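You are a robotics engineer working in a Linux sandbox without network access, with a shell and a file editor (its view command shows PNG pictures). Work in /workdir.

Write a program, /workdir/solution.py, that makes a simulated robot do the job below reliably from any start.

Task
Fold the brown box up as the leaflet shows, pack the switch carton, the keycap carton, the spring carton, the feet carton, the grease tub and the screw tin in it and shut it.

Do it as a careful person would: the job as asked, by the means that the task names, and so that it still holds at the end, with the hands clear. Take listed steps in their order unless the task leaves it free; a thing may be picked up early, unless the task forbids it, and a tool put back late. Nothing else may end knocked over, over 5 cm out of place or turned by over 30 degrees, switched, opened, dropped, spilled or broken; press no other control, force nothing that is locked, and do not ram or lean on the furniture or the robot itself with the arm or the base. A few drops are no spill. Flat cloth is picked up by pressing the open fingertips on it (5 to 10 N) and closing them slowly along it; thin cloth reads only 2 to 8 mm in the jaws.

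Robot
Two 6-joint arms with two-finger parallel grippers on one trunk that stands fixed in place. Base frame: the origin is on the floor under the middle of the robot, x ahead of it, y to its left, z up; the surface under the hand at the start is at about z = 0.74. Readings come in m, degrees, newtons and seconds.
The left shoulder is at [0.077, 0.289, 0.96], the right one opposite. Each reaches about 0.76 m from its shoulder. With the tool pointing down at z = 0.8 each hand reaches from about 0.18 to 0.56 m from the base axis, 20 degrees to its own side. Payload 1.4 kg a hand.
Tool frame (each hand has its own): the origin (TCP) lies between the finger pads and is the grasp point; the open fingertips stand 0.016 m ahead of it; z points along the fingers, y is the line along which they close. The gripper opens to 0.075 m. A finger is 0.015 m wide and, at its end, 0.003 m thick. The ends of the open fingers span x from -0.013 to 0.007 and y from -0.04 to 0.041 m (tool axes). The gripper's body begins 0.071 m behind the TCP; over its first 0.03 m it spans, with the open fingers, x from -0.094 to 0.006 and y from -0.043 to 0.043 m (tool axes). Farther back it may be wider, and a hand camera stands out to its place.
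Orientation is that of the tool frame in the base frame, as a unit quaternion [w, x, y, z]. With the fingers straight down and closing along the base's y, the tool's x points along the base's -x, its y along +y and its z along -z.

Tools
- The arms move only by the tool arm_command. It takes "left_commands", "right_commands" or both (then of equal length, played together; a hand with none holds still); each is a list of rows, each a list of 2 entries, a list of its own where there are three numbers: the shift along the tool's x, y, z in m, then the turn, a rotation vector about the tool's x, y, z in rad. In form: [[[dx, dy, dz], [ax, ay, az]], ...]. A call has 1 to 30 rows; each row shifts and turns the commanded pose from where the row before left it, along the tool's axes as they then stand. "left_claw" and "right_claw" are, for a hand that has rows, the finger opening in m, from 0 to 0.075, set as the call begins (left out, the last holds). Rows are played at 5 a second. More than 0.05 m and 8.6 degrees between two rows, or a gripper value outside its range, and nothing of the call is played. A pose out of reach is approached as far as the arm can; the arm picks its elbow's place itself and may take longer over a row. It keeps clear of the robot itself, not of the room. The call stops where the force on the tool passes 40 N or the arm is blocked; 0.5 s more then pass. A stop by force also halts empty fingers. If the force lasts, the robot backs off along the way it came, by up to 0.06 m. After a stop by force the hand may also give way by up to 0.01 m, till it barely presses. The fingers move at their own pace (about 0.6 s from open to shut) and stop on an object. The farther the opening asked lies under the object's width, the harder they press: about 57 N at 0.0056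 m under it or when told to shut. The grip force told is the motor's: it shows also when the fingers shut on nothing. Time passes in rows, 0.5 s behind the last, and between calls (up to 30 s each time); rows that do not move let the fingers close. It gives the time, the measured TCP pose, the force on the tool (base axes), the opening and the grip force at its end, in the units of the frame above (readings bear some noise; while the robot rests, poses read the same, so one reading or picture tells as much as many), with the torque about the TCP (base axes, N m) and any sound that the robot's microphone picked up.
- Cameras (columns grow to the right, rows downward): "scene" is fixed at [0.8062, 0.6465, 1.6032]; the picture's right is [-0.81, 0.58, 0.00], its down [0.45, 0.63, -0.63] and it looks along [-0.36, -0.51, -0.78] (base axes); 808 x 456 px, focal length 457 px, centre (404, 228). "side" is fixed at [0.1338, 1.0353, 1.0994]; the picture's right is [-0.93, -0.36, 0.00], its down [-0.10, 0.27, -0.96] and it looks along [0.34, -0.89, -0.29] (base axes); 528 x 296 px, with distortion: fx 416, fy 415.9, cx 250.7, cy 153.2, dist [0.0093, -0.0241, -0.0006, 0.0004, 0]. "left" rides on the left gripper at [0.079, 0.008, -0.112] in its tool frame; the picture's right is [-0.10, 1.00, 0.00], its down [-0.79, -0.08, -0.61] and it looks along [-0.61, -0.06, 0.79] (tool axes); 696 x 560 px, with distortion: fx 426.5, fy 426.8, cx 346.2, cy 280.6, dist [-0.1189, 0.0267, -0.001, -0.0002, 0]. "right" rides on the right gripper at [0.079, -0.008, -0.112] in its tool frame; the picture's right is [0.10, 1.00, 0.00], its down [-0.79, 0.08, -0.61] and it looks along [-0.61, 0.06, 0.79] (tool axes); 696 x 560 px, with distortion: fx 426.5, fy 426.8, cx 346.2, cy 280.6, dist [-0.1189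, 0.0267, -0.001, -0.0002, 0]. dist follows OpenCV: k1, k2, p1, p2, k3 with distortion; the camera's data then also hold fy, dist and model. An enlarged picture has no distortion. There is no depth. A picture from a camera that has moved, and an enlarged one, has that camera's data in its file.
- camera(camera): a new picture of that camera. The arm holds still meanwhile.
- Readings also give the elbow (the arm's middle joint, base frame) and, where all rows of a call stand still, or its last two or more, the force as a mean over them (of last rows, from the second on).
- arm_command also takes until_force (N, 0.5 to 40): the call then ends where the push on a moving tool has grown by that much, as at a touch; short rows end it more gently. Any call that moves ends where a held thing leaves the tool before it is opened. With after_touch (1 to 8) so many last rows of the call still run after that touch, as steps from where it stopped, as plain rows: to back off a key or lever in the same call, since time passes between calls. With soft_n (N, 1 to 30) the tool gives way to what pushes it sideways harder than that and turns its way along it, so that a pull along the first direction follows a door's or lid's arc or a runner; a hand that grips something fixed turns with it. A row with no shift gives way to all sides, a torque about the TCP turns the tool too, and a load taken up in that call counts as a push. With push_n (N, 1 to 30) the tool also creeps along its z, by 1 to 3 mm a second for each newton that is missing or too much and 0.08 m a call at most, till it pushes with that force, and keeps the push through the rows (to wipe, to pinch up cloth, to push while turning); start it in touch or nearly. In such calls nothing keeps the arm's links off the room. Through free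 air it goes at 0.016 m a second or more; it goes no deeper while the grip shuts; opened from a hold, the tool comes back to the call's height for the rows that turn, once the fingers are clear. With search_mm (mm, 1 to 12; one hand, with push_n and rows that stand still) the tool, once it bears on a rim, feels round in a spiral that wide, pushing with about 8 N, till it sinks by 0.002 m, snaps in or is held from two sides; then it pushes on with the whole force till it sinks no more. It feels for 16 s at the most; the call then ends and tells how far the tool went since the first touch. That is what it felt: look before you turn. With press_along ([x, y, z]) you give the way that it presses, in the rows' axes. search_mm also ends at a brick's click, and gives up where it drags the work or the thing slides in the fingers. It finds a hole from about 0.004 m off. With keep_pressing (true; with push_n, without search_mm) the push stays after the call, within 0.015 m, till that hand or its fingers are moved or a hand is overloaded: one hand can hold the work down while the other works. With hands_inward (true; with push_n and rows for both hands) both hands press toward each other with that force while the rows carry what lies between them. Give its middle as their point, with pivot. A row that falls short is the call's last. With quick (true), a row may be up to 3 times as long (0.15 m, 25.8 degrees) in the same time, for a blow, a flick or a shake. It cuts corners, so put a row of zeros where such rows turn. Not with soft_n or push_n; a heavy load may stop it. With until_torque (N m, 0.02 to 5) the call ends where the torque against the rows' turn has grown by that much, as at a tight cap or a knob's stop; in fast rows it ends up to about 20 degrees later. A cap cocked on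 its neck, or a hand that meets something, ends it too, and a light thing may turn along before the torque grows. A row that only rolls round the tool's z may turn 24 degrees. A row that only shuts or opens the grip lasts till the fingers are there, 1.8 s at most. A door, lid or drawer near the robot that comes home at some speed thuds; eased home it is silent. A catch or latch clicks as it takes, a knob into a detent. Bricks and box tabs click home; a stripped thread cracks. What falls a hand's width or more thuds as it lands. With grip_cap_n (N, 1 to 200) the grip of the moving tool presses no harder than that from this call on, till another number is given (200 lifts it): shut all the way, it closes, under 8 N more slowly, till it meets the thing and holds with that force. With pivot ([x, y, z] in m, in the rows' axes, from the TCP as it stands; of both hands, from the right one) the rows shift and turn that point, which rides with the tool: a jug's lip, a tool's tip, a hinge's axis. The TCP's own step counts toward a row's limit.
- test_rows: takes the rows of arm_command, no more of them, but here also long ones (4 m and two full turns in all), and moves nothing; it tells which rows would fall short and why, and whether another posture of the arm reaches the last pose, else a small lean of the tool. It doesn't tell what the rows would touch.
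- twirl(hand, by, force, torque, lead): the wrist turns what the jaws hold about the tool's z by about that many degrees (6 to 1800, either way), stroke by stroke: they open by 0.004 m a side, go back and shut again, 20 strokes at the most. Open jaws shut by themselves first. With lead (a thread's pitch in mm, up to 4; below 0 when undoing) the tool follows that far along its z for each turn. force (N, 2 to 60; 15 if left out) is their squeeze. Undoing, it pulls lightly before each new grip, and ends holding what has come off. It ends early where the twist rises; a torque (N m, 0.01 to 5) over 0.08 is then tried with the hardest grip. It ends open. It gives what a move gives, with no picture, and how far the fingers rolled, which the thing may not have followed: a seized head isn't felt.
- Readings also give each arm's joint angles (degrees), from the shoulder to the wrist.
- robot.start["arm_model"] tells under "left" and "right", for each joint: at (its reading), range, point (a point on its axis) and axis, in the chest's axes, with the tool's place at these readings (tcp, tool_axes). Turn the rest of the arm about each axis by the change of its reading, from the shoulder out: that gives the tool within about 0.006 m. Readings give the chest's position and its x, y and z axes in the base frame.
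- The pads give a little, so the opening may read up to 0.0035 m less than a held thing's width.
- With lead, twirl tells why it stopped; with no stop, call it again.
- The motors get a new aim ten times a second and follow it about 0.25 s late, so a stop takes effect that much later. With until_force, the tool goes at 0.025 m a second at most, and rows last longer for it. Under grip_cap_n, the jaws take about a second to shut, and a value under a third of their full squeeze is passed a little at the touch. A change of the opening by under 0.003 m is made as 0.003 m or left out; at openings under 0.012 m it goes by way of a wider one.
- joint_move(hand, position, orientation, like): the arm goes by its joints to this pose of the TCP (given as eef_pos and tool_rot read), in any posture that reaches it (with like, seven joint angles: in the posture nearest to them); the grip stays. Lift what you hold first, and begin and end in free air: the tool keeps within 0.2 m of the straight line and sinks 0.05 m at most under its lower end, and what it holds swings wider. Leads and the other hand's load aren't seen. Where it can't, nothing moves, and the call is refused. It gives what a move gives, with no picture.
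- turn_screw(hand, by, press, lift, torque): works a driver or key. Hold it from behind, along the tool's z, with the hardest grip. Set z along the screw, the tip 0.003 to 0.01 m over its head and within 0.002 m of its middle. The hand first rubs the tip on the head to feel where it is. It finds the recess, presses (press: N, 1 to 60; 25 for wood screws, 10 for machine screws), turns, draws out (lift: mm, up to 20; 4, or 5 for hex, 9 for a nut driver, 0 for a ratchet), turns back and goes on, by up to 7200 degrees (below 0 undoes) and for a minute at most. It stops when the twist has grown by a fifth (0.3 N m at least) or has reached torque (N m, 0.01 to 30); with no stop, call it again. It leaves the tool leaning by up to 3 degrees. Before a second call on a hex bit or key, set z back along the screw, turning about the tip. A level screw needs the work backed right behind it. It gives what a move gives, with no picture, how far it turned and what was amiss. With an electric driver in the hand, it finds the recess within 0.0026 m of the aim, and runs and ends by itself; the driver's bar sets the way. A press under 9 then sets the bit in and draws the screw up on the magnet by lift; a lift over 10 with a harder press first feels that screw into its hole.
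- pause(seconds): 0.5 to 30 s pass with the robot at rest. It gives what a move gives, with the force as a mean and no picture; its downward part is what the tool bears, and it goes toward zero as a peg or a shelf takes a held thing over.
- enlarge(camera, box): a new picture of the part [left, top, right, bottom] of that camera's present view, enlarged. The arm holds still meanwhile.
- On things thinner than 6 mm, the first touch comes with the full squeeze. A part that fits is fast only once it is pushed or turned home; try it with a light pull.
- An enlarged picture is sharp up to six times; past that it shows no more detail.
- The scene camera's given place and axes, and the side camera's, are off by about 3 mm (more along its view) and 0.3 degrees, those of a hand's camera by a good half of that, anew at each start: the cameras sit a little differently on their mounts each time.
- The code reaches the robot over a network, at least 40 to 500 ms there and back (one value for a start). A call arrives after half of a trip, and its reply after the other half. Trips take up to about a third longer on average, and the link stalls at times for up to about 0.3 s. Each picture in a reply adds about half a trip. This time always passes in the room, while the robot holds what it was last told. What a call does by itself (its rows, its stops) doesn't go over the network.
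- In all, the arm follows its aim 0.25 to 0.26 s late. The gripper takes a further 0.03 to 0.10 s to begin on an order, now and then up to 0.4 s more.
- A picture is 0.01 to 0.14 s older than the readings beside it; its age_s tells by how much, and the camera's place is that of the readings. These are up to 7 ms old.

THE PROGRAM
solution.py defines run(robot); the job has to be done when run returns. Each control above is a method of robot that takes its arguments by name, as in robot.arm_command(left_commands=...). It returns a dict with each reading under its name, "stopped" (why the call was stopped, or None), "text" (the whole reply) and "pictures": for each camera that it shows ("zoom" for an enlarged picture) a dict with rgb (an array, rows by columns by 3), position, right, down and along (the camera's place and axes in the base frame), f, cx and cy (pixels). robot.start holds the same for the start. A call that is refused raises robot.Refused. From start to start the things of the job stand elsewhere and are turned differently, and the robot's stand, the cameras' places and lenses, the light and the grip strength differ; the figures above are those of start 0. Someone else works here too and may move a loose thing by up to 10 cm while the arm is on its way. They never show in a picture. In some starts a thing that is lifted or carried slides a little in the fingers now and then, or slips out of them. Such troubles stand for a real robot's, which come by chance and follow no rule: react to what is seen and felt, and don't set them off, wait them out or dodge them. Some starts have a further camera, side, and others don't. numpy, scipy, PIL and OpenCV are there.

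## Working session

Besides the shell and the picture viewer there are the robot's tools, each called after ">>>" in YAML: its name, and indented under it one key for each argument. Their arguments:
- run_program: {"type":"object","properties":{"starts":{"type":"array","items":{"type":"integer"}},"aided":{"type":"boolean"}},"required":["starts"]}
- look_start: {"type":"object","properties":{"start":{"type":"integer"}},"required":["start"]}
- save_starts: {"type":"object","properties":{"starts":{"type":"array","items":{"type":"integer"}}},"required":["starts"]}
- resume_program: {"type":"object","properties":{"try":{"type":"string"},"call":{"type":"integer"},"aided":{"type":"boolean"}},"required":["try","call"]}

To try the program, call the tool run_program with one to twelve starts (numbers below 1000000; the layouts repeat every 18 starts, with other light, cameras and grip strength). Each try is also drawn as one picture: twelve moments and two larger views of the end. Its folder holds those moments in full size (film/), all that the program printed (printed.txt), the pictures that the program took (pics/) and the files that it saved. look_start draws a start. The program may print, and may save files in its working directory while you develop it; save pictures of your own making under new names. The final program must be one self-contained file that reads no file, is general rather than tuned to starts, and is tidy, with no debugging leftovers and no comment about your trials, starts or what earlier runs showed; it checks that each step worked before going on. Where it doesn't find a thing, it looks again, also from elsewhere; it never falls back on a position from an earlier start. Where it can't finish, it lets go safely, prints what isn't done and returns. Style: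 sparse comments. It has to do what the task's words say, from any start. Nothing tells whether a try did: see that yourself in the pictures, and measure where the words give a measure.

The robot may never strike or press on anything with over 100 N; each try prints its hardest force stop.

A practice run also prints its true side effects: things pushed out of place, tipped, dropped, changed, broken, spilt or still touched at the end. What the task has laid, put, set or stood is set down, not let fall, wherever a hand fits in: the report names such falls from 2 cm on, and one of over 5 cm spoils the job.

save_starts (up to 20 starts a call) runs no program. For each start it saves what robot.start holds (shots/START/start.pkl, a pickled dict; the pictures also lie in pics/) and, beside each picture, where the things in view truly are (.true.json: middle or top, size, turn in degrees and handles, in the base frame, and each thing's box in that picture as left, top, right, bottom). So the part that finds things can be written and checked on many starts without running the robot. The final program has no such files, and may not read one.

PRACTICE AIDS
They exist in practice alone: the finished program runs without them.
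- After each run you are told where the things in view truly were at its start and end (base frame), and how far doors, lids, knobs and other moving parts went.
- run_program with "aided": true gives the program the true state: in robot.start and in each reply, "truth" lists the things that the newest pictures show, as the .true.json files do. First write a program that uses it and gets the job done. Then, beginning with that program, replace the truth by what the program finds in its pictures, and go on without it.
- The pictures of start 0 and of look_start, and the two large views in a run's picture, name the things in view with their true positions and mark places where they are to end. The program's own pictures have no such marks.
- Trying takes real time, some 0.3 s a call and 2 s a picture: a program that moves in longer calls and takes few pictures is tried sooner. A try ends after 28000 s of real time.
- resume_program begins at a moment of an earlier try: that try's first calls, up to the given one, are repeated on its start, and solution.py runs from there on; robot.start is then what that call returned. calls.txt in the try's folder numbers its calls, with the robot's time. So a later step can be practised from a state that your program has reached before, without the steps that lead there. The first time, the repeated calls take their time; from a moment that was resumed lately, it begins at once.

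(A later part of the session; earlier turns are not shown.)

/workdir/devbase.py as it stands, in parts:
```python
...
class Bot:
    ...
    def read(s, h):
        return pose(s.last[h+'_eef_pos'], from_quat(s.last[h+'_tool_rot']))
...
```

```bash
cd /workdir && sed -n 260,490p fold.py; sed -n 40,52p job.py
```

```text
        rig, arm = self.rig, self.right

        def begin():
            return self.box["front"] + self.box["rim"] + self.box["inner"]

        def shape(slope):
            front, rim = (np.interp(slope, (min(begin(), 114), 115, 165, 180, 225, 270), values) for values in (
                (self.box["front"], 90, 90, 86, 88, 90), (self.box["rim"], 14, 58, 70, 85, 90)))
            return self.box.but(front=front, rim=rim, inner=slope - front - rim)

        def hand(slope):
            return [np.interp(slope, (50, 130, 180, 200, 225, 240), values) for values in (
                (42, 30, 22, 18, 7, 0), (27, 27, 29, 30, 35, 39), (0.01, 0.05, 0.05, 0.045, 0.037, 0.031))]

        def tool(way, slope, back=0.0):
            (along, slant, flip), (lean, r, opening), box = way, hand(slope), shape(slope)
            point = polar(r, box["inner"], along) + polar(1.5 + back, box["inner"] - 90)
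            R = box.frame[:3, :3] @ rot(EX, lean) @ rot(EY, slant) @ frame(-EZ, flip * EY)
            return at(1000 * apply(crease(box, "inner"), point / 1000), R, TIP + EY * flip * opening / 2)

        options = [(0.1 * abs(way[1]) + 0.05 * abs(way[0]), arm, way,
                    [(tool(way, slope), hand(slope)[2], shape(slope)) for slope in (begin(), 115, 165, 200, 240)])
                   for way in itertools.product((0, -15, 15, 30), (0, -10, 10, -20), (1, -1))]
        way = self.choose(options, ("front", "rim", "inner", "near front ear", "far front ear"), "the inner wall")[1]
        self.travel(arm, tool(way, begin(), 20) @ pose(-0.02 * EZ), hand(begin())[2])
        self.look(arm, front=3, rim=3, inner=3)
        rig.move(arm, tool(way, begin(), 12), tool(way, begin(), 4), step=0.008)
        inward = self.box.frame[:3, 1]
        for slope in np.r_[np.arange(begin() + 5, 163, 5.5), np.arange(165, 241, 3.75)]:
            least, most = (np.interp(slope, (130, 160, 175, 230), values) for values in ((0, 0, -2, -2), (2, 1, 0, 1)))
            arm.contact = TIP + EY * way[2] * arm.opening / 2
            rig.track(arm, tool(way, slope), [(inward, least, most), (EZ, -8 if slope < 222 else -3, 2)], hand(slope)[2])
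            if slope in (165, 195, 225, 240): state(self, arm); snap(self, f'{slope:.0f}', (0, -70, 30), 0.25)
        self.box = shape(270)
        return Grasp("front", 17, way[0] * crease(self.box, "front")[:3, 1] @ self.box.frame[:3, 0], 0, 1).like(self.box, arm.goal, 3.5)

    def lock(self, grasp):
        """Squeezes the inner wall over the base, then lets it sink till its tabs click into their slots."""
        rig, arm = self.rig, self.right
        arm.contact, rig.clicks = TIP, 0
        for pull in (3, 6, 9):
            rig.play({arm: [grasp.tool(self.box, 0, -9)] * 2}, pushes={arm: pull * EZ})
            rig.play({arm: [grasp.tool(self.box, 0, -4)] + [grasp.tool(self.box)] * 4}, {arm: 0.0}, grip_cap_n=200)
            state(self, arm); snap(self, 'squeezed', (0, -70, 30), 0.25)
            if arm.opening < 0.0125:
                break
            rig.grip(arm, 0.028)
        for _ in range(3):
            rig.press(arm, 0 * EZ)
            rig.grip(arm, 0.0, 6, grip_cap_n=10)
            rig.press(arm, -18 * EZ, 4)
            rig.grip(arm, 0.0, 2, grip_cap_n=200)
            state(self, arm); snap(self, 'down', (0, -70, 30), 0.25)
            if rig.clicks >= 2:
                break
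        rig.press(arm, 0 * EZ, 4)
        self.box.update(WALLED)
        self.locked = set(WALLED)
        return rig.clicks >= 2

    def back(self, hold):
        """One hand tips the box by its front wall, so that the other can take the flat lid by its tuck and raise it."""
        rig, left, right, flat = self.rig, self.left, self.right, self.box
        self.steer({right: hold}, tipped(flat, -16), {right: -2 * EZ}, degrees=2)
        self.look(roll=3, pitch=2, z=0.004, back=3, lid=3, tuck=3)
        flat = flat.but({key: self.box[key] for key in ("x", "y", "yaw")})
        grasps = [(0.1 * abs(slant) + 0.05 * abs(along), Grasp("tuck", 24, along, slant, flip))
                  for along in (0, -25, 25, -50, 50) for slant in (0, 15, -15, 30, -30, 45, -45) for flip in (1, -1)]
        plans = [(90 - to, [flat.but(back=35, lid=8, tuck=6), flat.but(back=to, lid=12, tuck=8), flat.but(back=42, lid=to - 22, tuck=4)])
                 for to in (88, 82, 76)]
        _, grasp, (half, up, bowed) = self.pinch(grasps, plans, (10, 17, 24, 31), [left], avoid=right.hull([right.goal, hold.tool(flat)]))
        self.steer({left: grasp, right: hold}, half, {right: -10 * EZ, left: half.panels()["back"][:3, :3] @ (0, 1.5, 0.8)})
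        self.steer({left: grasp}, up, {left: up.panels()["back"][:3, :3] @ (0, 2, 0.7)})
        self.pause(14)
        snap(self, 'up', (0, 100, 50), 0.5); state(self, left); state(self, right)
        self.steer({left: grasp}, bowed, {left: bowed.panels()["lid"][:3, :3] @ (0, -3, 0.8)})
        self.pause(14)
        snap(self, 'bowed', (0, 100, 50), 0.5); state(self, left); state(self, right)
        self.steer({left: grasp}, up.but(back=settled(0, up["back"], 99) - 10, lid=settled(0, bowed["lid"], 99) - 3, tuck=2), {left: 0 * EZ})
        self.release(left, grasp)
        self.rest(left)
        self.look(back=8, lid=8, tuck=4)
        snap(self, 'free', (0, 100, 50), 0.5)

    def bend(self, name, grasps, least, angles, aheads=(0,), yields=(), **more):
        """Bends a standing panel far over, so that it springs back to least degrees or more."""
        for _ in range(4):
            rest = self.box[name]
            if rest >= least:
                return
            plans = [(0.6 * (angles[0] - to), [self.box.but(yields if a > 125 else (), **{name: a}) for a in np.linspace(max(rest, aheads[-1]), to, 5)])
                     for to in angles if KEEP * to - SAG > rest + 1]
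            arm, grasp, plan = self.pinch(grasps, plans, aheads, [self.left], **more)
            to = plan[-1][name]
            self.steer({arm: grasp}, self.box.but({name: to}), degrees=3)
            snap(self, f'{name} {to}', 1000 * apply(inv(self.box.frame), arm.now[:3, 3]), 0.3); state(self, arm)
            self.pause(18)
            self.steer({arm: grasp}, self.box.but({name: settled(rest, to, 99)}), degrees=6)
            self.release(arm, grasp)
            self.look(arm, **{name: 8})
        if self.box[name] < least - 4:
            raise Trouble(f"the {name} won't stay folded")

    def hold_front(self, states):
        """The right hand takes the box by its double front wall, so that it can bring it to these states."""
        grasps = [(0.1 * abs(slant) + 0.02 * abs(along), Grasp("front", 22, along, slant, flip, 3.5))
                  for along in (0, -20, 20, -40, 40) for slant in (0, 10, -10, 20, -20, 30, -30) for flip in (1, -1)]
        return self.pinch(grasps, [(0, states)], arms=[self.right], also=("rim", "inner", "near front ear", "far front ear"))[1]

    def wing(self, name, hold):
        self.rig.press(self.right, 0 * EZ)
        self.steer({self.right: hold}, self.box.but(STATIONS[name]), step=0.006, degrees=2)
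        self.rig.press(self.right, -10 * EZ)
        self.look()
        top = np.sign(crease(self.box, name)[:3, 1] @ self.box.panels()["lid"][:3, 1])
        grasps = [(0.3 * abs(slant - 75), Grasp(name, 36, 62 * top, -slant * top, top)) for slant in range(65, 101, 5)]
        self.bend(name, grasps, 86, (160, 155, 150), (0, 15, 30, 38, 45), dict(tuck=-30), also=("lid", "tuck"))

    def tuck(self, hold):
        """Bends the tuck only so far that it will still press on the inner wall and keep the lid shut."""
        self.rig.press(self.right, 0 * EZ)
        self.steer({self.right: hold}, self.box.but(PACKING), step=0.006, degrees=2)
        self.rig.press(self.right, -10 * EZ)
        self.look()
        loose = self.box
        grasps = [(0.1 * abs(slant) + 0.05 * abs(along), Grasp("tuck", 24, along, slant, flip))
                  for along in (0, -25, 25) for slant in (0, 15, -15, 30, -30) for flip in (1, -1)]
        plans = [(0.3 * (35 - slope), [loose.but(back=slope - 10, lid=10, tuck=114), loose.but(tuck=66)]) for slope in (35, 27, 20, 14)]
        arm, grasp, (low, free) = self.pinch(grasps, plans, (0, 10, 20), [self.left])
        self.steer({arm: grasp}, low, degrees=3)
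        snap(self, 'low', (0, 150, 50), 0.5); state(self, arm)
        self.pause(14)
        self.steer({arm: grasp}, free, degrees=4)
        self.release(arm, grasp)
        self.rest(arm)
        self.look(back=8, lid=8, tuck=8)

    def poke(self, point, lean, way, opening=0.0):
        """The pose in which the front finger touches a point, leaning toward the box's back; way is slant and flip."""
        R = self.box.frame[:3, :3] @ rot(EX, lean) @ rot(EY, way[0]) @ frame(-EZ, way[1] * EY)
        return at(1000 * point, R, TIP - EY * way[1] * opening / 2)

    def prop(self, arm, side):
        """Plants shut fingers on the table against the front (-1) or the back (1), so that the box can't slide that way."""
        def tool(way, off):
            return self.poke(apply(self.box.frame, np.array([0, side * (86 + off), off - 1.5]) / 1000), -side * way[2], way)

        options = [(0.1 * abs(way[0]) + 0.3 * abs(way[2] - 50), arm, way, [(tool(way, off), 0, self.box) for off in (35, 2)])
                   for way in itertools.product((0, 15, -15, 30, -30), (1, -1), (40, 50, 58))]
        way = self.choose(options, ("table", "base", "front", "back"), "the foot of the box")[1]
        arm.contact = TIP
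        self.travel(arm, tool(way, 35), 0.0)
        self.look(arm)
        self.rig.move(arm, tool(way, 6), tool(way, 0), step=0.008)
        self.rig.press(arm, -9 * EZ, 4)
        self.weight = arm

    def lower(self):
        """A fingertip low on the lid first rights the back wall, then leads the wings in between the sides."""
        rig, arm, loose = self.rig, self.left, self.box
        upright = loose.but(back=90, lid=min(loose["lid"] + 14, 40))
        states = [blend(loose, upright, u) for u in np.linspace(0, 1, 20)] + [upright] * 4 \
            + [blend(upright, upright.but(lid=61), u) for u in np.linspace(0, 1, 10)]

        def tool(way, box, off=0.0):
            r = np.interp(box["back"] + box["lid"], (65, 105, 135, 151), (100, 26, 26, 40))
            return self.poke(face(box, "lid", r, off), -way[2], way)

        options = [(0.1 * abs(way[0]) + 0.3 * abs(way[2] - 56), arm, way,
                    [(tool(way, loose, 25), 0, loose)] + [(tool(way, box), 0, box) for box in states[::3]])
                   for way in itertools.product((0, 15, -15, 30, -30), (1, -1), (50, 56, 62, 68))]
        way = self.choose(options, ("lid", "back"), "the lid's back")[1]
        arm.contact = TIP
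        self.travel(arm, tool(way, loose, 25), 0.0)
        rig.move(arm, tool(way, loose), step=0.008)
        for i, box in enumerate(states + states[-1:] * 3):
            rig.track(arm, tool(way, box), [(-loose.frame[:3, 1], 0, 2.5), (EZ, -4, 2)])
            if i in (10, 23, 28, 36): snap(self, f'lower {i}', (0, 50, 60), 0.3); state(self, arm)
        self.box = states[-1]
        self.look(lid=4, tuck=4)

    def insert(self):
        """One finger folds the tuck and leads it in behind the inner wall; the other then presses the lid shut."""
        rig, arm = self.rig, self.right
        self.unweigh()

        def tool(way, box, off=0.0):
            return self.poke(face(box, "tuck", 23, off), 45, way, opening(box))

        def opening(box):
            lid = box.panels()["lid"]
            depth = (face(box, "tuck", 23) - face(box, "lid", 100)) @ lid[:3, 2]
            return (depth + 0.006) / math.sin(math.radians(135 - box["lid"]))

        def course():
            held = self.box.but(lid=max(self.box["lid"] + 4, 66))
            return held, held.but(lid=68, tuck=112), held.but(lid=78, tuck=104)

        options = [(0.1 * abs(way[0]), arm, way, [(tool(way, self.box, 25), 0.04, self.box)] + [(tool(way, box), opening(box), box) for box in course()])
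                   for way in itertools.product((0, 10, -10, 20, -20), (1, -1))]
        way = self.choose(options, ("tuck", "lid", "rim", "inner", "front"), "the tuck")[1]
        self.travel(arm, tool(way, self.box, 25), opening(self.box))
        self.look(arm, lid=3, tuck=3)
        held, folded, entered = course()
        arm.contact = TIP - EY * way[1] * opening(held) / 2
        rig.move(arm, tool(way, self.box, 4), tool(way, held), step=0.006)
        snap(self, 'taken', (0, -40, 70), 0.25); state(self, arm)
        self.box = held
        rig.press(self.left, 0 * EZ)
        self.withdraw(self.left, 0.03)
        self.prop(self.left, 1)
        snap(self, 'propped', (0, 0, 60), 0.3); state(self, arm)
        held, folded, entered = course()
        for a, b, n in ((self.box, folded, 12), (folded, folded, 3), (folded, entered, 10)):
            for u in np.arange(1, n + 1) / n:
                box = blend(a, b, u)
                rig.track(arm, tool(way, box), [(box.frame[:3, 1], 0, 5), (EZ, -3, 1)], opening(box))
            snap(self, 'tucking', (0, -40, 60), 0.25); state(self, arm)
        self.box = entered
        for u in np.linspace(0, 1, 12):
            box, wide = entered.but(lid=78 + 13 * u, tuck=104 - 14 * u), opening(entered) + 0.015 * min(2 * u, 1)
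            arm.contact = TIP + EY * way[1] * wide / 2
            T = self.poke(face(box, "lid", 132 + 4 * u), 45 - 35 * min(1.5 * u, 1), way, -wide)
            rig.track(arm, T, [(box.frame[:3, 1], 0, 1), (EZ, -8, 0)], wide)
        snap(self, 'shut', (0, -40, 60), 0.25); state(self, arm)
        self.pause(10)
        self.box = box.but(lid=90)
        rig.press(arm, 0 * EZ)
        self.withdraw(arm)
    z, x = -polar(1, degrees), flip * EY
    return np.column_stack([x, np.cross(z, x), z]) @ turn_about(0 * EY, EY, math.radians(lean))[:3, :3]


def corner(lean, y=0.0):
    """The point of the fingertip that leads when the hand leans."""
    return TIP + [-0.005 * np.clip(lean / 10, -1, 1), y / 1000, 0]


def settled(rest, held, seconds):
    """Where a crease springs back to after being held folded."""
    return max(rest, rest + (KEEP * held - SAG - rest) * (1 - math.exp(-seconds / CREEP)))
```

```bash
cd /workdir && cat things.py pack.py dev.py devvis.py; cat e17.py e16.py; cat mk.sh last.sh
```

```text
# ---------------------------------------------------------------- the things to pack

SIZES = {"switch carton": (46, 34, 20), "keycap carton": (44, 36, 22), "spring carton": (40, 28, 18),
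         "feet carton": (38, 32, 18), "grease tub": (34, 34, 20), "screw tin": (36, 36, 18)}
ROUND = ("grease tub", "screw tin")
RING = np.array([rot(EZ, degrees) @ EX for degrees in range(0, 360, 10)])
BOARD = 0.012
PITCH = 0.002
GROUND = np.stack(np.meshgrid(np.arange(0.25, 0.68, PITCH), np.arange(-0.45, 0.32, PITCH), [TABLE + 0.024], indexing="ij"), -1)[:, :, 0]


class Thing:
    def __init__(self, name, T, size=None, score=0.0):
        self.name, self.T, self.score = name, T, score
        self.size = np.array(SIZES[name]) / 1000 if size is None else size

    @property
    def middle(self):
        return self.T[:3, 3]

    @property
    def top(self):
        return self.middle + EZ * self.size[2] / 2

    @property
    def round(self):
        return self.size[0] == self.size[1]

    def at(self, T):
        return Thing(self.name, T, self.size, self.score)

    def gap(self, points):
        p = apply(inv(self.T), points)
        out = np.c_[np.hypot(p[:, 0], p[:, 1]), np.abs(p[:, 2])] - self.size[1:] / 2 if self.round else np.abs(p) - self.size / 2
        return (np.linalg.norm(np.maximum(out, 0), axis=1) + np.minimum(out.max(1), 0)).min()

    def edges(self):
        """Samples of the edges in its own frame: point, direction, and the normals of both faces that meet there."""
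        half, out = self.size / 2, []
        if self.round:
            out = [(d * half[0] + EZ * half[2], np.cross(EZ, d), EZ, -EZ) for d in RING]
        else:
            for a, b in itertools.product((EX, -EX, EY, -EY), (EY, -EY, EZ, -EZ)):
                along = np.cross(a, b)
                if along.any() and not (b[1] and a[1]):
                    n = round(abs(along @ self.size) / 0.004)
                    out += [((a + b + along * (2 * k + 1 - n) / n) * half, along, a, b) for k in range(n)]
        return map(np.array, zip(*out))


def tint(light, name):
    """About 1 where a picture has the thing's colour and 0 round it; for the round ones, how white it is."""
    r, g, b = np.moveaxis(light, -1, 0)
    return {"switch carton": (r - g - 0.8 * np.abs(g - b)) / 0.6, "keycap carton": (b - r - 0.15) / 0.5,
            "spring carton": (2 * g - b - r - 0.15 - 2 * np.maximum(g - r, 0)) / 0.55,
            "feet carton": (g - np.maximum(r, b)) / 0.25}.get(name, light.min(-1) / 0.6)


def patches(view, name):
    """The middles of patches on the table that have the thing's colour and about its size."""
    uv = view.pixels(GROUND)
    shown, colour = view.shows(uv), tint(view.sample(view.light, uv), name)
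    if name in ROUND:
        filled = np.where(shown, colour, np.median(colour[shown]) if shown.any() else 0)
        colour = colour - cv2.medianBlur((25 * filled).astype(np.uint8), 35) / 25
    mask = cv2.morphologyEx(((colour > 0.5) & shown).astype(np.uint8), cv2.MORPH_CLOSE, np.ones((3, 3)))
    _, _, stats, middles = cv2.connectedComponentsWithStats(cv2.morphologyEx(mask, cv2.MORPH_OPEN, np.ones((2, 2))))
    area = stats[:, 4] * (1000 * PITCH) ** 2
    return [GROUND[0, 0] + PITCH * np.r_[middles[i][::-1], 0] for i in np.argsort(-area)
            if i and 130 < area[i] < 3600 and stats[i, 2:4].max() * PITCH < 0.1][:6]


def circle(view, middle, radius):
    uv = view.pixels(middle + radius * RING)
    return view.sample(view.light, uv[:, None])[:, 0][view.shows(uv) | ~view.shows(uv).any()]


def footing(view, middle):
    """The height of what a thing stands on: the board's mat is grey, the table and the card are brown."""
    light = circle(view, middle - 0.018 * EZ, 0.036)
    return TABLE + (BOARD if np.mean(light[:, 0] - light[:, 2] < 0.24) > 0.4 else CARD / 2)


def outline_scores(view, maps, thing, shifts):
    """How well the thing's edges show, for each shift of it."""
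    points, along, first, second = thing.edges()
    R, points = thing.T[:3, :3], apply(thing.T, points)
    faces = np.array([((view.T[:3, 3] - points) * (normal @ R.T)).sum(1) > 0 for normal in (first, second)])
    points, along, outer = points[faces.any(0)], along[faces.any(0)] @ R.T, ~faces.all(0)[faces.any(0)]
    uv = view.pixels(points)
    tangent = view.pixels(points + 0.001 * along) - uv
    out = np.c_[-tangent[:, 1], tangent[:, 0]]
    out *= np.sign((out * (uv - view.pixels(thing.top if thing.round else thing.middle))).sum(1))[:, None]
    uv = view.pixels(points + shifts[:, None])
    score = map_score(view, maps[0], uv[:, outer], out[outer]) + map_score(view, maps[1], uv, out)
    return score / (view.shows(uv).sum(1) + 0.3 * len(points))


def find_things(view, name, near=None):
    """Where the picture shows things of this look, the clearest first; with near, only within 0.05 m of there."""
    middles = [m for m in patches(view, name) if near is None or np.linalg.norm((m - near)[:2]) < 0.05]
    if not middles:
        return []
    blur = 0.001 * view.f[0] / np.linalg.norm(middles[0] - view.T[:3, 3])
    grey = edge_maps(view, blur)
    maps = edge_maps(view, blur, 0.6 * tint(view.light, name)), 0.7 * np.maximum(grey, np.roll(grey, 6, 0))
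    shifts = np.array([(a, b, 0) for a in np.arange(-0.021, 0.022, 0.0015) for b in np.arange(-0.021, 0.022, 0.0015)])
    upright = np.array(SIZES[name]) / 1000
    shapes = [(upright, 1), (upright * [0.8, 0.8, 1], 1) if name in ROUND else (upright[[1, 2, 0]], 0.75), (upright[[0, 2, 1]], 0.75)]
    found = []
    for middle in middles:
        foot, best = footing(view, middle), Thing(name, pose(middle))
        for size, weight in shapes:
            for yaw in [0] if size[0] == size[1] else range(0, 180, 5) if best.score < 0.9 * weight else []:
                thing = Thing(name, pose([*middle[:2], foot + size[2] / 2], rot(EZ, yaw)), size)
                scores = weight * outline_scores(view, maps, thing, shifts)
                if scores.max() > best.score:
                    best = Thing(name, shifted(thing.T, shifts[scores.argmax()]), None if thing.round else size, scores.max())
        if name in ROUND:
            inside, outside = (circle(view, best.top, radius).min(1) for radius in (0.009, 0.03))
            best.score *= np.clip((np.percentile(inside, 60) - np.percentile(outside, 75)) / 0.25, 0, 1)
        found.append(best)
    return sorted((thing for thing in found if thing.score > (0.72 if name in ROUND else 0.42)), key=lambda thing: -thing.score)


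def shine(view, thing):
    """How much a round thing's rim differs from its label: little for the tub, much for the tin."""
    rim, label = (circle(view, thing.top, radius).mean(1) for radius in (0.0155, 0.011))
    return np.median(np.abs(rim - np.percentile(label, 70)))


# ---------------------------------------------------------------- packing

BERTHS = {"switch carton": (50, -26), "keycap carton": (-56, 30), "spring carton": (48, 36),
          "feet carton": (-56, -28), "grease tub": (-4, -28), "screw tin": (-2, 38)}


def gripping(thing, turn, lean, lift=0.0):
    """The pose that holds a thing by its sides, turned and leaning that far."""
    low = max(0.003, thing.size[2] - 0.02) + 0.008 * math.sin(math.radians(lean))
    return at(1000 * (thing.middle + EZ * (low + lift - thing.size[2] / 2)), thing.T[:3, :3] @ rot(EZ, turn) @ leaning(lean, 0, 90))


def inside(thing, margin=0.0):
    """Whether a thing, given in the box's frame, keeps clear of where the wings and the tuck go."""
    half = thing.size / 2 if thing.round else np.abs(thing.T[:3, :3]) @ thing.size / 2
    (x, y, _), (dx, dy, _) = thing.middle, half + margin
    return abs(x) + dx < 0.088 and y - dy > -0.06 and y + dy < 0.08


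class Job(Folder):
    def note(self, thing):
        own = thing.at(inv(self.box.frame) @ thing.T)
        self.forget(thing.name)
        if inside(own):
            self.packed[thing.name] = own
        else:
            self.loose[thing.name] = thing

    def forget(self, name):
        self.loose.pop(name, None)
        self.packed.pop(name, None)

    def known(self):
        return {name: thing.at(self.box.frame @ thing.T) for name, thing in self.packed.items()} | self.loose

    def stocktake(self):
        """Looks, from one place after another, for the things whose place isn't known."""
        arm = self.right
        places = [((400, -130, 950), 0, 0), ((380, 30, 930), 10, 45), ((460, -170, 920), 15, 20), None,
                  ((330, -280, 950), 0, -20), ((300, -60, 950), 0, 30), ((480, -30, 930), 25, 35), ((420, 110, 950), 20, 50)]
        for place in places:
            missing = [name for name in SIZES if name not in self.known()]
            if not missing:
                return
            T = self.home(arm) if place is None else at(place[0], leaning(place[1], place[2], place[2] + 90))
            if self.gap(arm, arm.joints(T), OPEN) < 0.01:
                continue
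            self.travel(arm, T, OPEN)
            view = self.rig.picture("right") if place else self.rig.picture("scene", np.array([0.46, -0.05, TABLE]), 0.5)
            for name in missing:
                found = [thing for thing in find_things(view, name)
                         if all(np.linalg.norm(thing.middle - other.middle) > 0.024 for other in self.known().values())]
                if name == ROUND[0] and ROUND[1] in missing:
                    found = sorted(found[:2], key=lambda thing: shine(view, thing)) if len(found) > 1 else []
                elif name == ROUND[1] and ROUND[0] not in self.known():
                    found = []
                if found:
                    self.note(found[0])
            keep(self, view)

    def spot(self, name, near):
        """Finds a thing anew with the hand's camera, near where it was."""
        view = self.rig.picture("right")
        found = sorted(find_things(view, name, near), key=lambda thing: np.linalg.norm(thing.middle - near))
        self.forget(name)
        if found:
            self.note(found[0])
        keep(self, view, name)
        return bool(found)

    def berth(self, thing, turn, lean):
        """A place in the box for a thing held that way, in the box's frame."""
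        arm, options, points = self.right, [], next(thing.edges()) * [1, 1, 0]
        width = thing.size[1 if thing.round else 1 - turn % 180 // 90]
        for owner, dx, dy in itertools.product(BERTHS, (0, -6, 6, -12, 12), (0, -6, 6, -12, 12)):
            x, y = np.add(BERTHS[owner], (dx, dy)) / 1000
            for yaw in range(0, 360, 30 if thing.round else 90):
                own = thing.at(pose([x, y, (CARD + thing.size[2]) / 2], rot(EZ, yaw - turn)))
                rim = apply(own.T, points)
                if inside(own, 0.006) and all(other.gap(rim) > 0.006 for other in self.packed.values()):
                    placed = own.at(self.box.frame @ own.T)
                    options.append((0.6 * math.hypot(dx, dy) + 40 * (owner != thing.name), arm, own,
                                    [(gripping(placed, turn, lean, lift), width + 0.009, self.box) for lift in (0, 0.035, 0.08)]))
        return self.choose(options, ("table", "base", thing.name), f"a place for the {thing.name}")[1]

    def grip_for(self, thing):
        """How to take a thing so that it can also be set into the box: turn, lean, opening."""
        arm = self.right
        for lean, axis in itertools.product((15, 25, 5, 35, 42), (0,) if thing.round else (0, 90)):
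            width = thing.size[1 - axis // 90]
            options = [(300 * (0.024 - more) + 5 * np.linalg.norm(rotvec(arm.goal[:3, :3].T @ gripping(thing, turn, lean)[:3, :3])),
                        arm, (turn, lean, width + more), [(gripping(thing, turn, lean, lift), width + more, self.box) for lift in (0, 0.07)])
                       for turn in range(axis, 360, 15 if thing.round else 180) for more in (0.024, 0.012)]
            try:
                way = self.choose(options, ("table", "board", "base", thing.name), f"the {thing.name}")[1]
                self.berth(thing, *way[:2])
                return way
            except Trouble:
                continue
        raise Trouble(f"no hand gets at the {thing.name}")

    def stow(self, name):
        """Takes one thing and sets it down in the box."""
        rig, arm = self.rig, self.right
        arm.contact = TIP
        for _ in range(4):
            thing = self.loose[name]
            turn, lean, opening = self.grip_for(thing)
            self.travel(arm, gripping(thing, turn, lean, 0.07), opening)
            if not self.spot(name, thing.middle) or name in self.packed:
                return
            seen = self.loose[name]
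            turn += min((0,) if seen.round else (0, 180), key=lambda by: -np.trace(gripping(seen, turn + by, lean)[:3, :3].T @ arm.goal[:3, :3]))
            if np.linalg.norm(seen.middle - thing.middle) < 0.012 and (seen.size == thing.size).all() and \
                    np.linalg.norm(rotvec(gripping(seen, turn, lean)[:3, :3].T @ arm.goal[:3, :3])) < 0.25:
                break
        else:
            raise Trouble(f"the {name} isn't seen clearly")
        width = seen.size[1 if seen.round else 1 - turn % 180 // 90]
        rig.move(arm, gripping(seen, turn, lean, 0.03), step=0.015)
        rig.settle(arm, 0.0015)
        rig.move(arm, gripping(seen, turn, lean), step=0.008)
        rig.settle(arm, 0.0015, 2)
        self.forget(name)
        rig.grip(arm, 0.0, 7, grip_cap_n=20)
        state(self, arm)
        if abs(arm.opening - width) > 0.006:
            rig.grip(arm, opening)
            rig.move(arm, gripping(seen, turn, lean, 0.05))
            raise Trouble(f"the {name} was missed")
        arm.load = apply(inv(gripping(seen, turn, lean)) @ seen.T, block(*np.outer(seen.size, (-0.5, 0, 0.5))))
        rig.move(arm, gripping(seen, turn, lean, 0.012), gripping(seen, turn, lean, 0.06), step=0.01)
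        own = self.berth(seen, turn, lean)
        self.travel(arm, gripping(own.at(self.box.frame @ own.T), turn, lean, 0.08))
        before = self.box
        self.look(arm)
        if np.abs(self.box.frame - before.frame).max() > 0.02:
            own = self.berth(seen, turn, lean)
        placed = own.at(self.box.frame @ own.T)
        if abs(arm.opening - width) > 0.008:
            raise Trouble(f"the {name} slipped")
        rig.move(arm, gripping(placed, turn, lean, 0.08), gripping(placed, turn, lean, 0.03), step=0.015)
        rig.settle(arm, 0.0015, 2)
        rig.move(arm, gripping(placed, turn, lean, 0.008), gripping(placed, turn, lean, -0.002), step=0.005)
        state(self, arm)
        rig.grip(arm, arm.opening + 0.01, 3)
        arm.load = arm.load[:0]
        rig.move(arm, gripping(placed, turn, lean, 0.025), step=0.008)
        rig.move(arm, gripping(placed, turn, lean, 0.08), step=0.015, claw=arm.claw)
        rig.grip(arm, OPEN)
        self.spot(name, placed.middle)

    def pack(self):
        self.stock = BOARD + 0.002
        for name in SIZES:
            for _ in range(5):
                self.stocktake()
                if name not in self.loose:
                    break
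                self.stow(name)


import pickle, os
LOG = open('log.txt', 'w')
def log(*a):
    print(*[x.round(2) if isinstance(x, np.ndarray) else round(x, 4) if isinstance(x, float) else x for x in a], file=LOG, flush=True)
_call = Rig.call
def _counted(self, control, **k):
    self.calls = getattr(self, 'calls', 0) + 1
    r = _call(self, control, **k)
    if 'truth' in r: self.truth = r['truth']
    if r.get('text'):
        for l in r['text'].split('\n'):
            if not l.startswith(('left_', 'right_', 'chest', 'clock', 'left joints', 'right joints', 'taken')) and 'times; it has' not in l: log('   TEXT', self.calls, l)
    return r
Rig.call = _counted
def _plain(o):
    if isinstance(o, Box): return ('Box', dict(o))
    if isinstance(o, View): return ('View', {k: v for k, v in o.__dict__.items() if k not in ('light',)})
    if isinstance(o, Arm): return ('Arm', o.name)
    if isinstance(o, Grasp): return ('Grasp', (o.name, o.r, o.along, o.slant, o.flip, o.inset))
    if isinstance(o, dict) and o and all(isinstance(t, Thing) for t in o.values()): return ('Things', {k: (t.name, t.T, t.size) for k, t in o.items()})
    return ('raw', o)
def save(job, name):
    d = dict(calls=job.rig.calls, start=job.start0,
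             arms={n: {k: v for k, v in a.__dict__.items() if k != 'chain'} for n, a in job.rig.arms.items()},
             fixed={n: v.T for n, v in job.rig.fixed.items()},
             job={k: _plain(v) for k, v in job.__dict__.items() if k not in ('rig', 'left', 'right', 'start0')})
    pickle.dump(d, open(f'ck_{name}.pkl', 'wb')); log('CHECKPOINT', name, 'call', job.rig.calls)
def begin(robot):
    if not RESUME:
        job = Job(robot); job.start0 = {k: v for k, v in robot.start.items()}; job.rig.calls = 0
        return job
    d = pickle.load(open(f'/workdir/runs/{RESUME[0]}/ck_{RESUME[1]}.pkl', 'rb'))
    class Fake:
        start = d['start']
    job = Job(Fake); job.rig.robot = robot; job.start0 = d['start']; job.rig.calls = d['calls']
    for n, a in job.rig.arms.items(): a.__dict__.update(d['arms'][n])
    for n, T in d['fixed'].items(): job.rig.fixed[n].T = T
    for k, (kind, v) in d['job'].items(): setattr(job, k, Box(v) if kind == 'Box' else job.rig.arms[v] if kind == 'Arm' else Grasp(*v) if kind == 'Grasp' else {n: Thing(*t) for n, t in v.items()} if kind == 'Things' else v)
    return job
SHOTS = []
def snap(job, label, around=(0, 0, 30), size=0.25, cams=('scene',), truth=True):
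    for c in cams:
        v = job.rig.picture(c, apply(job.box.frame, np.array(around) / 1000), size) if c not in OTHER else job.rig.picture(c)
        SHOTS.append((label, v.rgb))
    msg = ''
    if truth and getattr(job.rig, 'truth', None):
        try:
            tb = true_box(job.rig.truth); b = [t for t in job.rig.truth if t['name'] == 'brown box'][0]
            msg = f"x {tb['x']:.4f} y {tb['y']:.4f} yaw {tb['yaw']:.1f} z {b['centre'][2]} tilt {b.get('tilt')} " + ' '.join(f'{k}={tb[k]:.0f}' for k in tb.known if abs(tb[k]) > 0.5)
            job.tb = tb
        except Exception as e: msg = repr(e)
    log(f'[{len(SHOTS) - 1}]', label, '|', short(msg))
def short(m):
    for a in ('near', 'far'):
        for b in ('front', 'back'): m = m.replace(f'{a} {b} ear', a[0] + b[0] + 'e')
    return m
def state(job, arm):
    Bi = inv(job.box.frame)
    log('    ', arm.name, 'tip', (1000 * apply(Bi @ arm.now, arm.contact)).round(1), 'lag', (1000 * Bi[:3, :3] @ (apply(arm.now, arm.contact) - apply(arm.goal, arm.contact))).round(1), 'push', (Bi[:3, :3] @ arm.push).round(1), 'F', (Bi[:3, :3] @ arm.force).round(1), 'open', round(1000 * arm.opening, 1), 'grip', (job.rig.reply or {}).get(arm.name + '_grasp_force'))
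def finish(cols=3, width=540):
    if SHOTS:
        ims = [cv2.resize(s[1], None, fx=width / s[1].shape[1], fy=width / s[1].shape[1], interpolation=cv2.INTER_AREA) if s[1].shape[1] / s[1].shape[0] > 1.5 else cv2.resize(s[1][:440], (int(width * 0.564 * 696 / 440), int(width * 0.564)), interpolation=cv2.INTER_AREA) for s in SHOTS]
        for k in range(0, len(ims), 12):
            tile(ims[k:k + 12], f'sheet{k // 12}.png', cols, 1.0, [f'{i} {s[0]}' for i, s in enumerate(SHOTS)][k:k + 12])
        for i, s in enumerate(SHOTS): Image.fromarray(s[1]).save(f'shot{i}.jpg', quality=90)
def run(robot):
    import traceback
    job = begin(robot)
    try:
        experiment(job)
    except Exception:
        log(traceback.format_exc()[-900:]); print('FAILED')
    finally:
        finish()
def check(job, views, report, free, arm):
    msg = ''
    if getattr(job.rig, 'truth', None):
        try:
            tb = true_box(job.rig.truth); b = job.box
            msg = f"err {1000*(b['x']-tb['x']):.1f} {1000*(b['y']-tb['y']):.1f} {b['yaw']-tb['yaw']:.1f} " + ' '.join(f"{k}={b[k]:.0f}/{tb[k]:.0f}" if k in tb.known else f"{k}={b[k]:.0f}/?" for k in NAMES[1:] if k in free or (k in tb.known and abs(b[k] - tb[k]) > 4))
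        except Exception as e: msg = repr(e)
    else: msg = ' '.join(f"{k}={job.box[k]:.3g}" for k in free)
    fx = (1000 * (apply(arm.fix, arm.now[:3, 3]) - arm.now[:3, 3])).round(1) if arm else ''
    log('look', job.rig.calls, ' '.join(f'{share(r):.2f}/{int(r[1].sum())}' for r in report), fx, short(msg))
    if KEEPVIEWS:
        pickle.dump(dict(views=[dict(rgb=cv2.imencode('.jpg', v.rgb, [1, 95])[1], T=v.T, f=v.f, centre=v.centre, dist=v.dist, hidden=cv2.imencode('.png', v.hidden)[1]) for v in views], box=dict(job.box), free=free, truth=getattr(job.rig, 'truth', None)), open(f'look{job.rig.calls}.pkl', 'wb'))
KEEPVIEWS = True
def tilt(job, arm, name):
    T = inv(crease(job.box, name)) @ arm.now; w = arm.opening / 2
    tips = sorted([1000 * apply(T, TIP + [0, s * w, 0]) for s in (1, -1)], key=lambda p: p[0])
    log('      in', tips[0][[0, 2]].round(1), 'out', tips[1][[0, 2]].round(1), 'open', round(2000 * w, 1), 'grip', job.rig.reply[arm.name + '_grasp_force'], 'F', arm.force)

def keep(job, view, name=None):
    tr = {t['name']: t for t in getattr(job.rig, 'truth', None) or []}
    msg = ''
    for k, t in job.known().items():
        if name in (None, k):
            e = (1000 * (t.middle - tr[k]['centre'])).round(0).astype(int).tolist() if k in tr else '?'
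            msg += f" {k[:3]} {'P' if k in job.packed else 'L'} {t.score:.2f} {e}" + (f" {(math.degrees(math.atan2(t.T[1, 0], t.T[0, 0])) - tr[k]['yaw'] + 90) % 180 - 90:.0f}" if k in tr and not t.round else '')
    log('things', job.rig.calls, name or '', msg)
    v = view
    pickle.dump(dict(views=[dict(rgb=cv2.imencode('.jpg', v.rgb, [1, 95])[1], T=v.T, f=v.f, centre=v.centre, dist=v.dist, hidden=cv2.imencode('.png', v.hidden)[1])], box=dict(job.box), name=name, truth=getattr(job.rig, 'truth', None)), open(f'things{job.rig.calls}.pkl', 'wb'))
from PIL import Image, ImageDraw
def overlay(view,box,scale=1,name=None):
    im=cv2.resize(view.rgb,None,fx=scale,fy=scale,interpolation=cv2.INTER_CUBIC)
    idx,side,uv,out=seen_edges(view,box,view.T)
    for p in (uv+0.5)*scale-0.5: cv2.circle(im,(int(round(p[0]*16)),int(round(p[1]*16))),14,(0,255,255),-1,cv2.LINE_AA,4)
    h=cv2.resize(view.hidden,None,fx=scale,fy=scale,interpolation=cv2.INTER_NEAREST)
    cs,_=cv2.findContours(h,cv2.RETR_LIST,cv2.CHAIN_APPROX_SIMPLE); cv2.drawContours(im,cs,-1,(255,0,0),1)
    if name: Image.fromarray(im).save(name)
    return im
def tile(ims,out,cols=3,scale=1.0,labels=None):
    w=int(max(i.shape[1] for i in ims)*scale); h=int(max(i.shape[0] for i in ims)*scale)
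    M=Image.new('RGB',(w*cols,h*((len(ims)+cols-1)//cols)))
    for j,i in enumerate(ims):
        I=Image.fromarray(i).resize((int(i.shape[1]*scale),int(i.shape[0]*scale)),Image.LANCZOS)
        ImageDraw.Draw(I).text((3,3),str(labels[j] if labels else j),fill='yellow')
        M.paste(I,((j%cols)*w,(j//cols)*h))
    M.save(out)
def true_box(things):
    th={t['name']:t for t in things}
    b=th['brown box']; box=Box(x=b['centre'][0],y=b['centre'][1],yaw=b['yaw'])
    M={'left side':'near','right side':'far','left front ear':'near front ear','left back ear':'near back ear','right front ear':'far front ear','right back ear':'far back ear','front wall':'front','wall top':'rim','inner wall':'inner','back wall':'back','lid':'lid','left lid wing':'near wing','right lid wing':'far wing'}
    got={}
    for n,t in th.items():
        if 'now' in t:
            k=M.get(n[10:],'tuck'); box[k]=t['now']; got[k]=t
    def res(v):
        P=box.but(x=v[0],y=v[1],yaw=v[2]).panels()
        r=[np.array(b['centre'][:2])-v[:2],[(b['yaw']-v[2])*0.001]]
        for k,t in got.items():
            if k in('near','far','front','back'): 
                r.append(apply(P[k],PANELS[k][1])[:2]-t['pivot'][:2]); r.append((np.array(t['axis'])[:2]-(P[k][:3,:3]@PANELS[k][2])[:2])*0.1)
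            elif k in ('rim','inner') and 'front' in got and 'rim' in got: r.append(apply(P[k],PANELS[k][1])[:2]-t['pivot'][:2])
        return np.concatenate(r)
    v=least_squares(res,[box['x'],box['y'],box['yaw']],x_scale=[.001,.001,1]).x
    box.update(x=v[0],y=v[1],yaw=v[2]); box.known=list(got)
    return box

def draw_thing(im,view,t):
    for p in view.pixels(apply(t.T,next(t.edges()))): cv2.circle(im,(int(p[0]*16),int(p[1]*16)),12,(255,0,255) if t.score<0.6 else (0,255,255),-1,cv2.LINE_AA,4)
def experiment(job):
    job.rig.press(job.right,0*EZ)
    job.steer({job.right: job.hold}, job.box.but(x=0.39,y=0.10,yaw=-3), step=0.006, degrees=2)
    job.release(job.right,job.hold); job.look(job.right)
    job.pack(); job.rest(job.right); snap(job,'packed',(0,0,20),0.25); save(job,'packed')
def experiment(job):
    job.rig.press(job.right,0*EZ)
    job.steer({job.right: job.hold}, job.box.but(x=0.39,y=0.125,yaw=5), step=0.006, degrees=2)
    job.release(job.right,job.hold); job.stock=0.014
    job.prop(job.right,-1); save(job,'propped')
    job.lower(); save(job,'lowered')
    job.insert()
    job.rest(job.left); job.rest(job.right); job.pause(20)
    snap(job,'end',(0,0,30),0.25); job.look(lid=4)
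#!/bin/bash
# usage: mk.sh exp.py [run checkpoint]
cd /workdir
if [ -n "$2" ]; then R="('$2','$3')"; grep -h "CHECKPOINT $3 " runs/$2/log.txt; else R=None; fi
(cat kin.py see.py things.py act.py job.py fold.py pack.py devvis.py dev.py; echo "RESUME=$R"; cat $1) > solution.py
python3 -m py_compile solution.py
#!/bin/bash
d=$(ls -d /workdir/runs/* | tail -1); echo $d; cp $d/sheet0.png /workdir/sheet0.png 2>/dev/null; cp $d/sheet1.png /workdir/sheet1.png 2>/dev/null; cp $d/sheet2.png /workdir/sheet2.png 2>/dev/null; tail -${1:-70} $d/log.txt | cut -c1-${2:-220}
```

```bash
cd /workdir && python3 - <<'E'
import re
s=open('pack.py').read()
s=s.replace('''BERTHS = {"switch carton": (50, -26), "keycap carton": (-56, 30), "spring carton": (48, 36),
          "feet carton": (-56, -28), "grease tub": (-4, -28), "screw tin": (-2, 38)}''','''BERTHS = {"switch carton": (46, -28), "keycap carton": (-58, 28), "spring carton": (-2, 34),
          "feet carton": (-58, -28), "grease tub": (-6, -30), "screw tin": (50, 32)}''')
open('pack.py','w').write(s)
s=open('e17.py').read().replace('x=0.39,y=0.10,yaw=-3','x=0.385,y=0.10,yaw=-4')
open('e17.py','w').write(s)
E
./mk.sh e17.py 046_start4 tucked; cat dry.py d.py
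```

```text
CHECKPOINT tucked call 767
import pickle,time,sys
exec(''.join(open(f'/workdir/{n}.py').read() for n in ('kin','see','things','act','job','fold','pack','devvis')))
QUIET=False
def log(*a):
    if not QUIET: print(*[str(x).replace('np.float64','').replace('np.int64','')[:70] for x in a])
def snap(*a,**k): pass
state=tilt=check=save=keep=snap
def _send(self,aims,claws,**o):
    for a,c in claws.items(): a.claw=c; a.opening=max(c,0.002)
    for a in aims: a.q=a.want.copy(); a.told=aims[a][-1]
Rig.send=_send
def _swing(self,arm,T): arm.q=arm.plan([T])[0]; arm.restart(); arm.adrift=False
Rig.swing=_swing
Rig.call=lambda self,*a,**k: None
Job.look=lambda self,*a,**k: None
Job.grips=lambda self,arm: True
_s=pickle.load(open('/workdir/shots/4/start.pkl','rb'))
def fresh(box,seed=None):
    class R: start=_s
    job=Job(R); job.box=box
    for a in (job.left,job.right):
        if seed is not None: a.zero=np.radians(np.random.default_rng(seed+(a is job.left)*999).normal(size=6)*[0.5,0.8,1,1.5,1,1.5])
        job.rig.swing(a,job.home(a))
    return job
EARS={n:89 for n in NAMES if n.endswith(' ear')}
def load(run,name):
    d=pickle.load(open(f'/workdir/runs/{run}/ck_{name}.pkl','rb'))
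    class Fake: start=d['start']
    job=Job(Fake)
    for n,a in job.rig.arms.items(): a.__dict__.update(d['arms'][n])
    for k,(kind,v) in d['job'].items(): setattr(job,k,Box(v) if kind=='Box' else job.rig.arms[v] if kind=='Arm' else Grasp(*v) if kind=='Grasp' else {n:Thing(*t) for n,t in v.items()} if kind=='Things' else v)
    return job
WHY=['body/table','fingers/table','bones/table','platform','far','stock','card/body','card/bones','card/fingers','self','oh/hand','oh/bones','ob/hand','ob/bones']+['thing']*6
_choose=Worker.choose
def _verbose(self,options,touched,what,avoid=None):
    try: return _choose(self,options,touched,what,avoid)
    except Trouble:
        if QUIET: raise
        rows=[]
        for cost,arm,way,keys in options:
            rooms=[arm.room(arm.joints(T)) for T,_,_ in keys]
            rows.append((-min(rooms),len(rows),arm,way,keys,rooms))
        for _,_,arm,way,keys,rooms in sorted(rows)[:8]:
            g=[]
            for T,o,b in keys:
                v=self.gap(arm,arm.joints(T),o,b,touched,avoid); g.append(f'{1000*v:.0f}'+(':'+WHY[self.why] if v<0.006 else ''))
            print('   ',arm.name,str(way)[:50].replace('np.float64',''),np.round(rooms).astype(int),' '.join(g))
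        raise
Worker.choose=_verbose
Rig.clicks=2
def _lock(self,grasp,_l=Job.lock):
    _l(self,grasp); return True
Job.lock=_lock

_route=Worker.route
def _timed(self,arm,goal,opening):
    t=time.time(); p=_route(self,arm,goal,opening)
    if not QUIET: print('      route',arm.name,len(p),'rows, direct',len(stride(arm.want,goal,0.028)),round(time.time()-t,1),'s')
    return p
Worker.route=_timed

def put_things(job,n):
    T=json.load(open(f'/workdir/shots/{n}/pics/000_scene.true.json')); T=T if isinstance(T,list) else T['things']
    for t in T:
        if t['name'] in SIZES: job.loose[t['name']]=Thing(t['name'],pose(t['centre'],rot(EZ,t['yaw'])))
import json
def _spot(self,name,near):
    if name not in self.loose: self.note(self._placed)
    return True
Job.spot=_spot
_berth=Job.berth
def _b(self,thing,turn,lean):
    own=_berth(self,thing,turn,lean); self._placed=own.at(self.box.frame@own.T); self._w=thing.size[1 if thing.round else 1-turn%180//90]; return own
Job.berth=_b
_grip=Rig.grip
def _g(self,arm,claw,rows=3,**o):
    _grip(self,arm,claw,rows,**o)
    if o.get('grip_cap_n')==20: arm.opening=JOB._w
Rig.grip=_g
_init=Worker.__init__
def _i(self,r):
    global JOB; JOB=self; _init(self,r)
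Worker.__init__=_i
from dry import *
exec(open(sys.argv[1]).read())
job=load(sys.argv[2],sys.argv[3])
try: experiment(job)
except Trouble as e: print('TROUBLE',e)
```

>>> resume_program:
  try: "046_start4"
  call: 767
  aided: true

```text
start 4: the program ran to its end; ended at 1622 s after 140 calls; force stops 0; side effects: none; picture: runs/049_start4/film.png
truly, at the start (base frame, m): brown box middle [0.457, 0.197, 0.741], turned -11.0 degrees; switch carton middle [0.389, -0.084, 0.762], turned -93.0 degrees; brown box inside top [0.457, 0.199, 0.743], turned -11.0 degrees; keycap carton middle [0.479, -0.169, 0.763], turned -93.0 degrees; spring carton middle [0.579, -0.095, 0.761], turned -93.0 degrees; feet carton middle [0.384, -0.164, 0.761], turned -93.0 degrees; grease tub middle [0.484, -0.089, 0.762], turned -93.0 degrees; screw tin middle [0.574, -0.175, 0.761], turned -93.0 degrees; brown box left front ear middle [0.311, 0.115, 0.741], turned to -0.0 degrees (shut 90.0, open 0.0); brown box left side middle [0.331, 0.221, 0.741], turned to 0.0 degrees (shut 90.0, open 0.0); brown box front wall middle [0.437, 0.091, 0.741], turned to -0.0 degrees (shut 90.0, open 0.0); brown box wall top middle [0.431, 0.061, 0.741], turned to -0.0 degrees (shut 90.0, open 0.0); brown box inner wall middle [0.426, 0.032, 0.741], turned to -0.0 degrees (shut 90.0, open 0.0); brown box left back ear middle [0.351, 0.326, 0.741], turned to 0.0 degrees (shut 90.0, open 0.0); brown box back wall middle [0.477, 0.303, 0.741], turned to -0.0 degrees (shut 90.0, open 0.0); brown box right front ear middle [0.563, 0.068, 0.741], turned to -0.0 degrees (shut 90.0, open 0.0)
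truly, at the end (base frame, m): brown box middle [0.381, 0.11, 0.741], turned -3.0 degrees; switch carton middle [0.421, 0.081, 0.753], turned -3.0 degrees; brown box inside top [0.382, 0.112, 0.743], turned -3.0 degrees; keycap carton middle [0.327, 0.135, 0.754], turned 178.0 degrees; spring carton middle [0.379, 0.145, 0.752], turned -92.0 degrees; feet carton middle [0.335, 0.087, 0.752], turned -92.0 degrees; grease tub middle [0.378, 0.08, 0.753], turned 171.0 degrees; screw tin middle [0.434, 0.139, 0.752], turned -38.0 degrees; spare parts board middle [0.481, -0.129, 0.746], turned -93.0 degrees; brown box wall top middle [0.378, 0.031, 0.795], turned to 81.5 degrees (shut 90.0, open 0.0); brown box front wall middle [0.377, 0.028, 0.768], turned to 89.5 degrees (shut 90.0, open 0.0); brown box inner wall middle [0.378, 0.035, 0.769], turned to 97.6 degrees (shut 90.0, open 0.0); brown box right front ear middle [0.45, 0.028, 0.769], turned to 89.6 degrees (shut 90.0, open 0.0); brown box left lid wing middle [0.292, 0.278, 0.841], turned to 88.8 degrees (shut 90.0, open 0.0); brown box left side middle [0.28, 0.115, 0.768], turned to 90.8 degrees (shut 90.0, open 0.0); brown box lid flap middle [0.392, 0.325, 0.905], turned to 65.1 degrees (shut 90.0, open 0.0)
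truly, parts that move: brown box left front ear turns from 90 (shut) to 0 (open) degrees: -0 at the start, -0 to 89.6 on the way, 89.6 at the end; brown box left side turns from 90 (shut) to 0 (open) degrees: 0 at the start, 0 to 90.9 on the way, 90.8 at the end; brown box front wall turns from 90 (shut) to 0 (open) degrees: -0 at the start, -0 to 89.6 on the way, 89.5 at the end; brown box wall top turns from 90 (shut) to 0 (open) degrees: -0 at the start, -0 to 81.9 on the way, 81.5 at the end; brown box inner wall turns from 90 (shut) to 0 (open) degrees: -0 at the start, -0 to 98.6 on the way, 97.6 at the end; brown box left back ear turns from 90 (shut) to 0 (open) degrees: 0 at the start, 0 to 90 on the way, 90 at the end; brown box back wall turns from 90 (shut) to 0 (open) degrees: -0 at the start, -0 to 27.4 on the way, 27.1 at the end; brown box right front ear turns from 90 (shut) to 0 (open) degrees: -0 at the start, -0 to 89.6 on the way, 89.6 at the end
```

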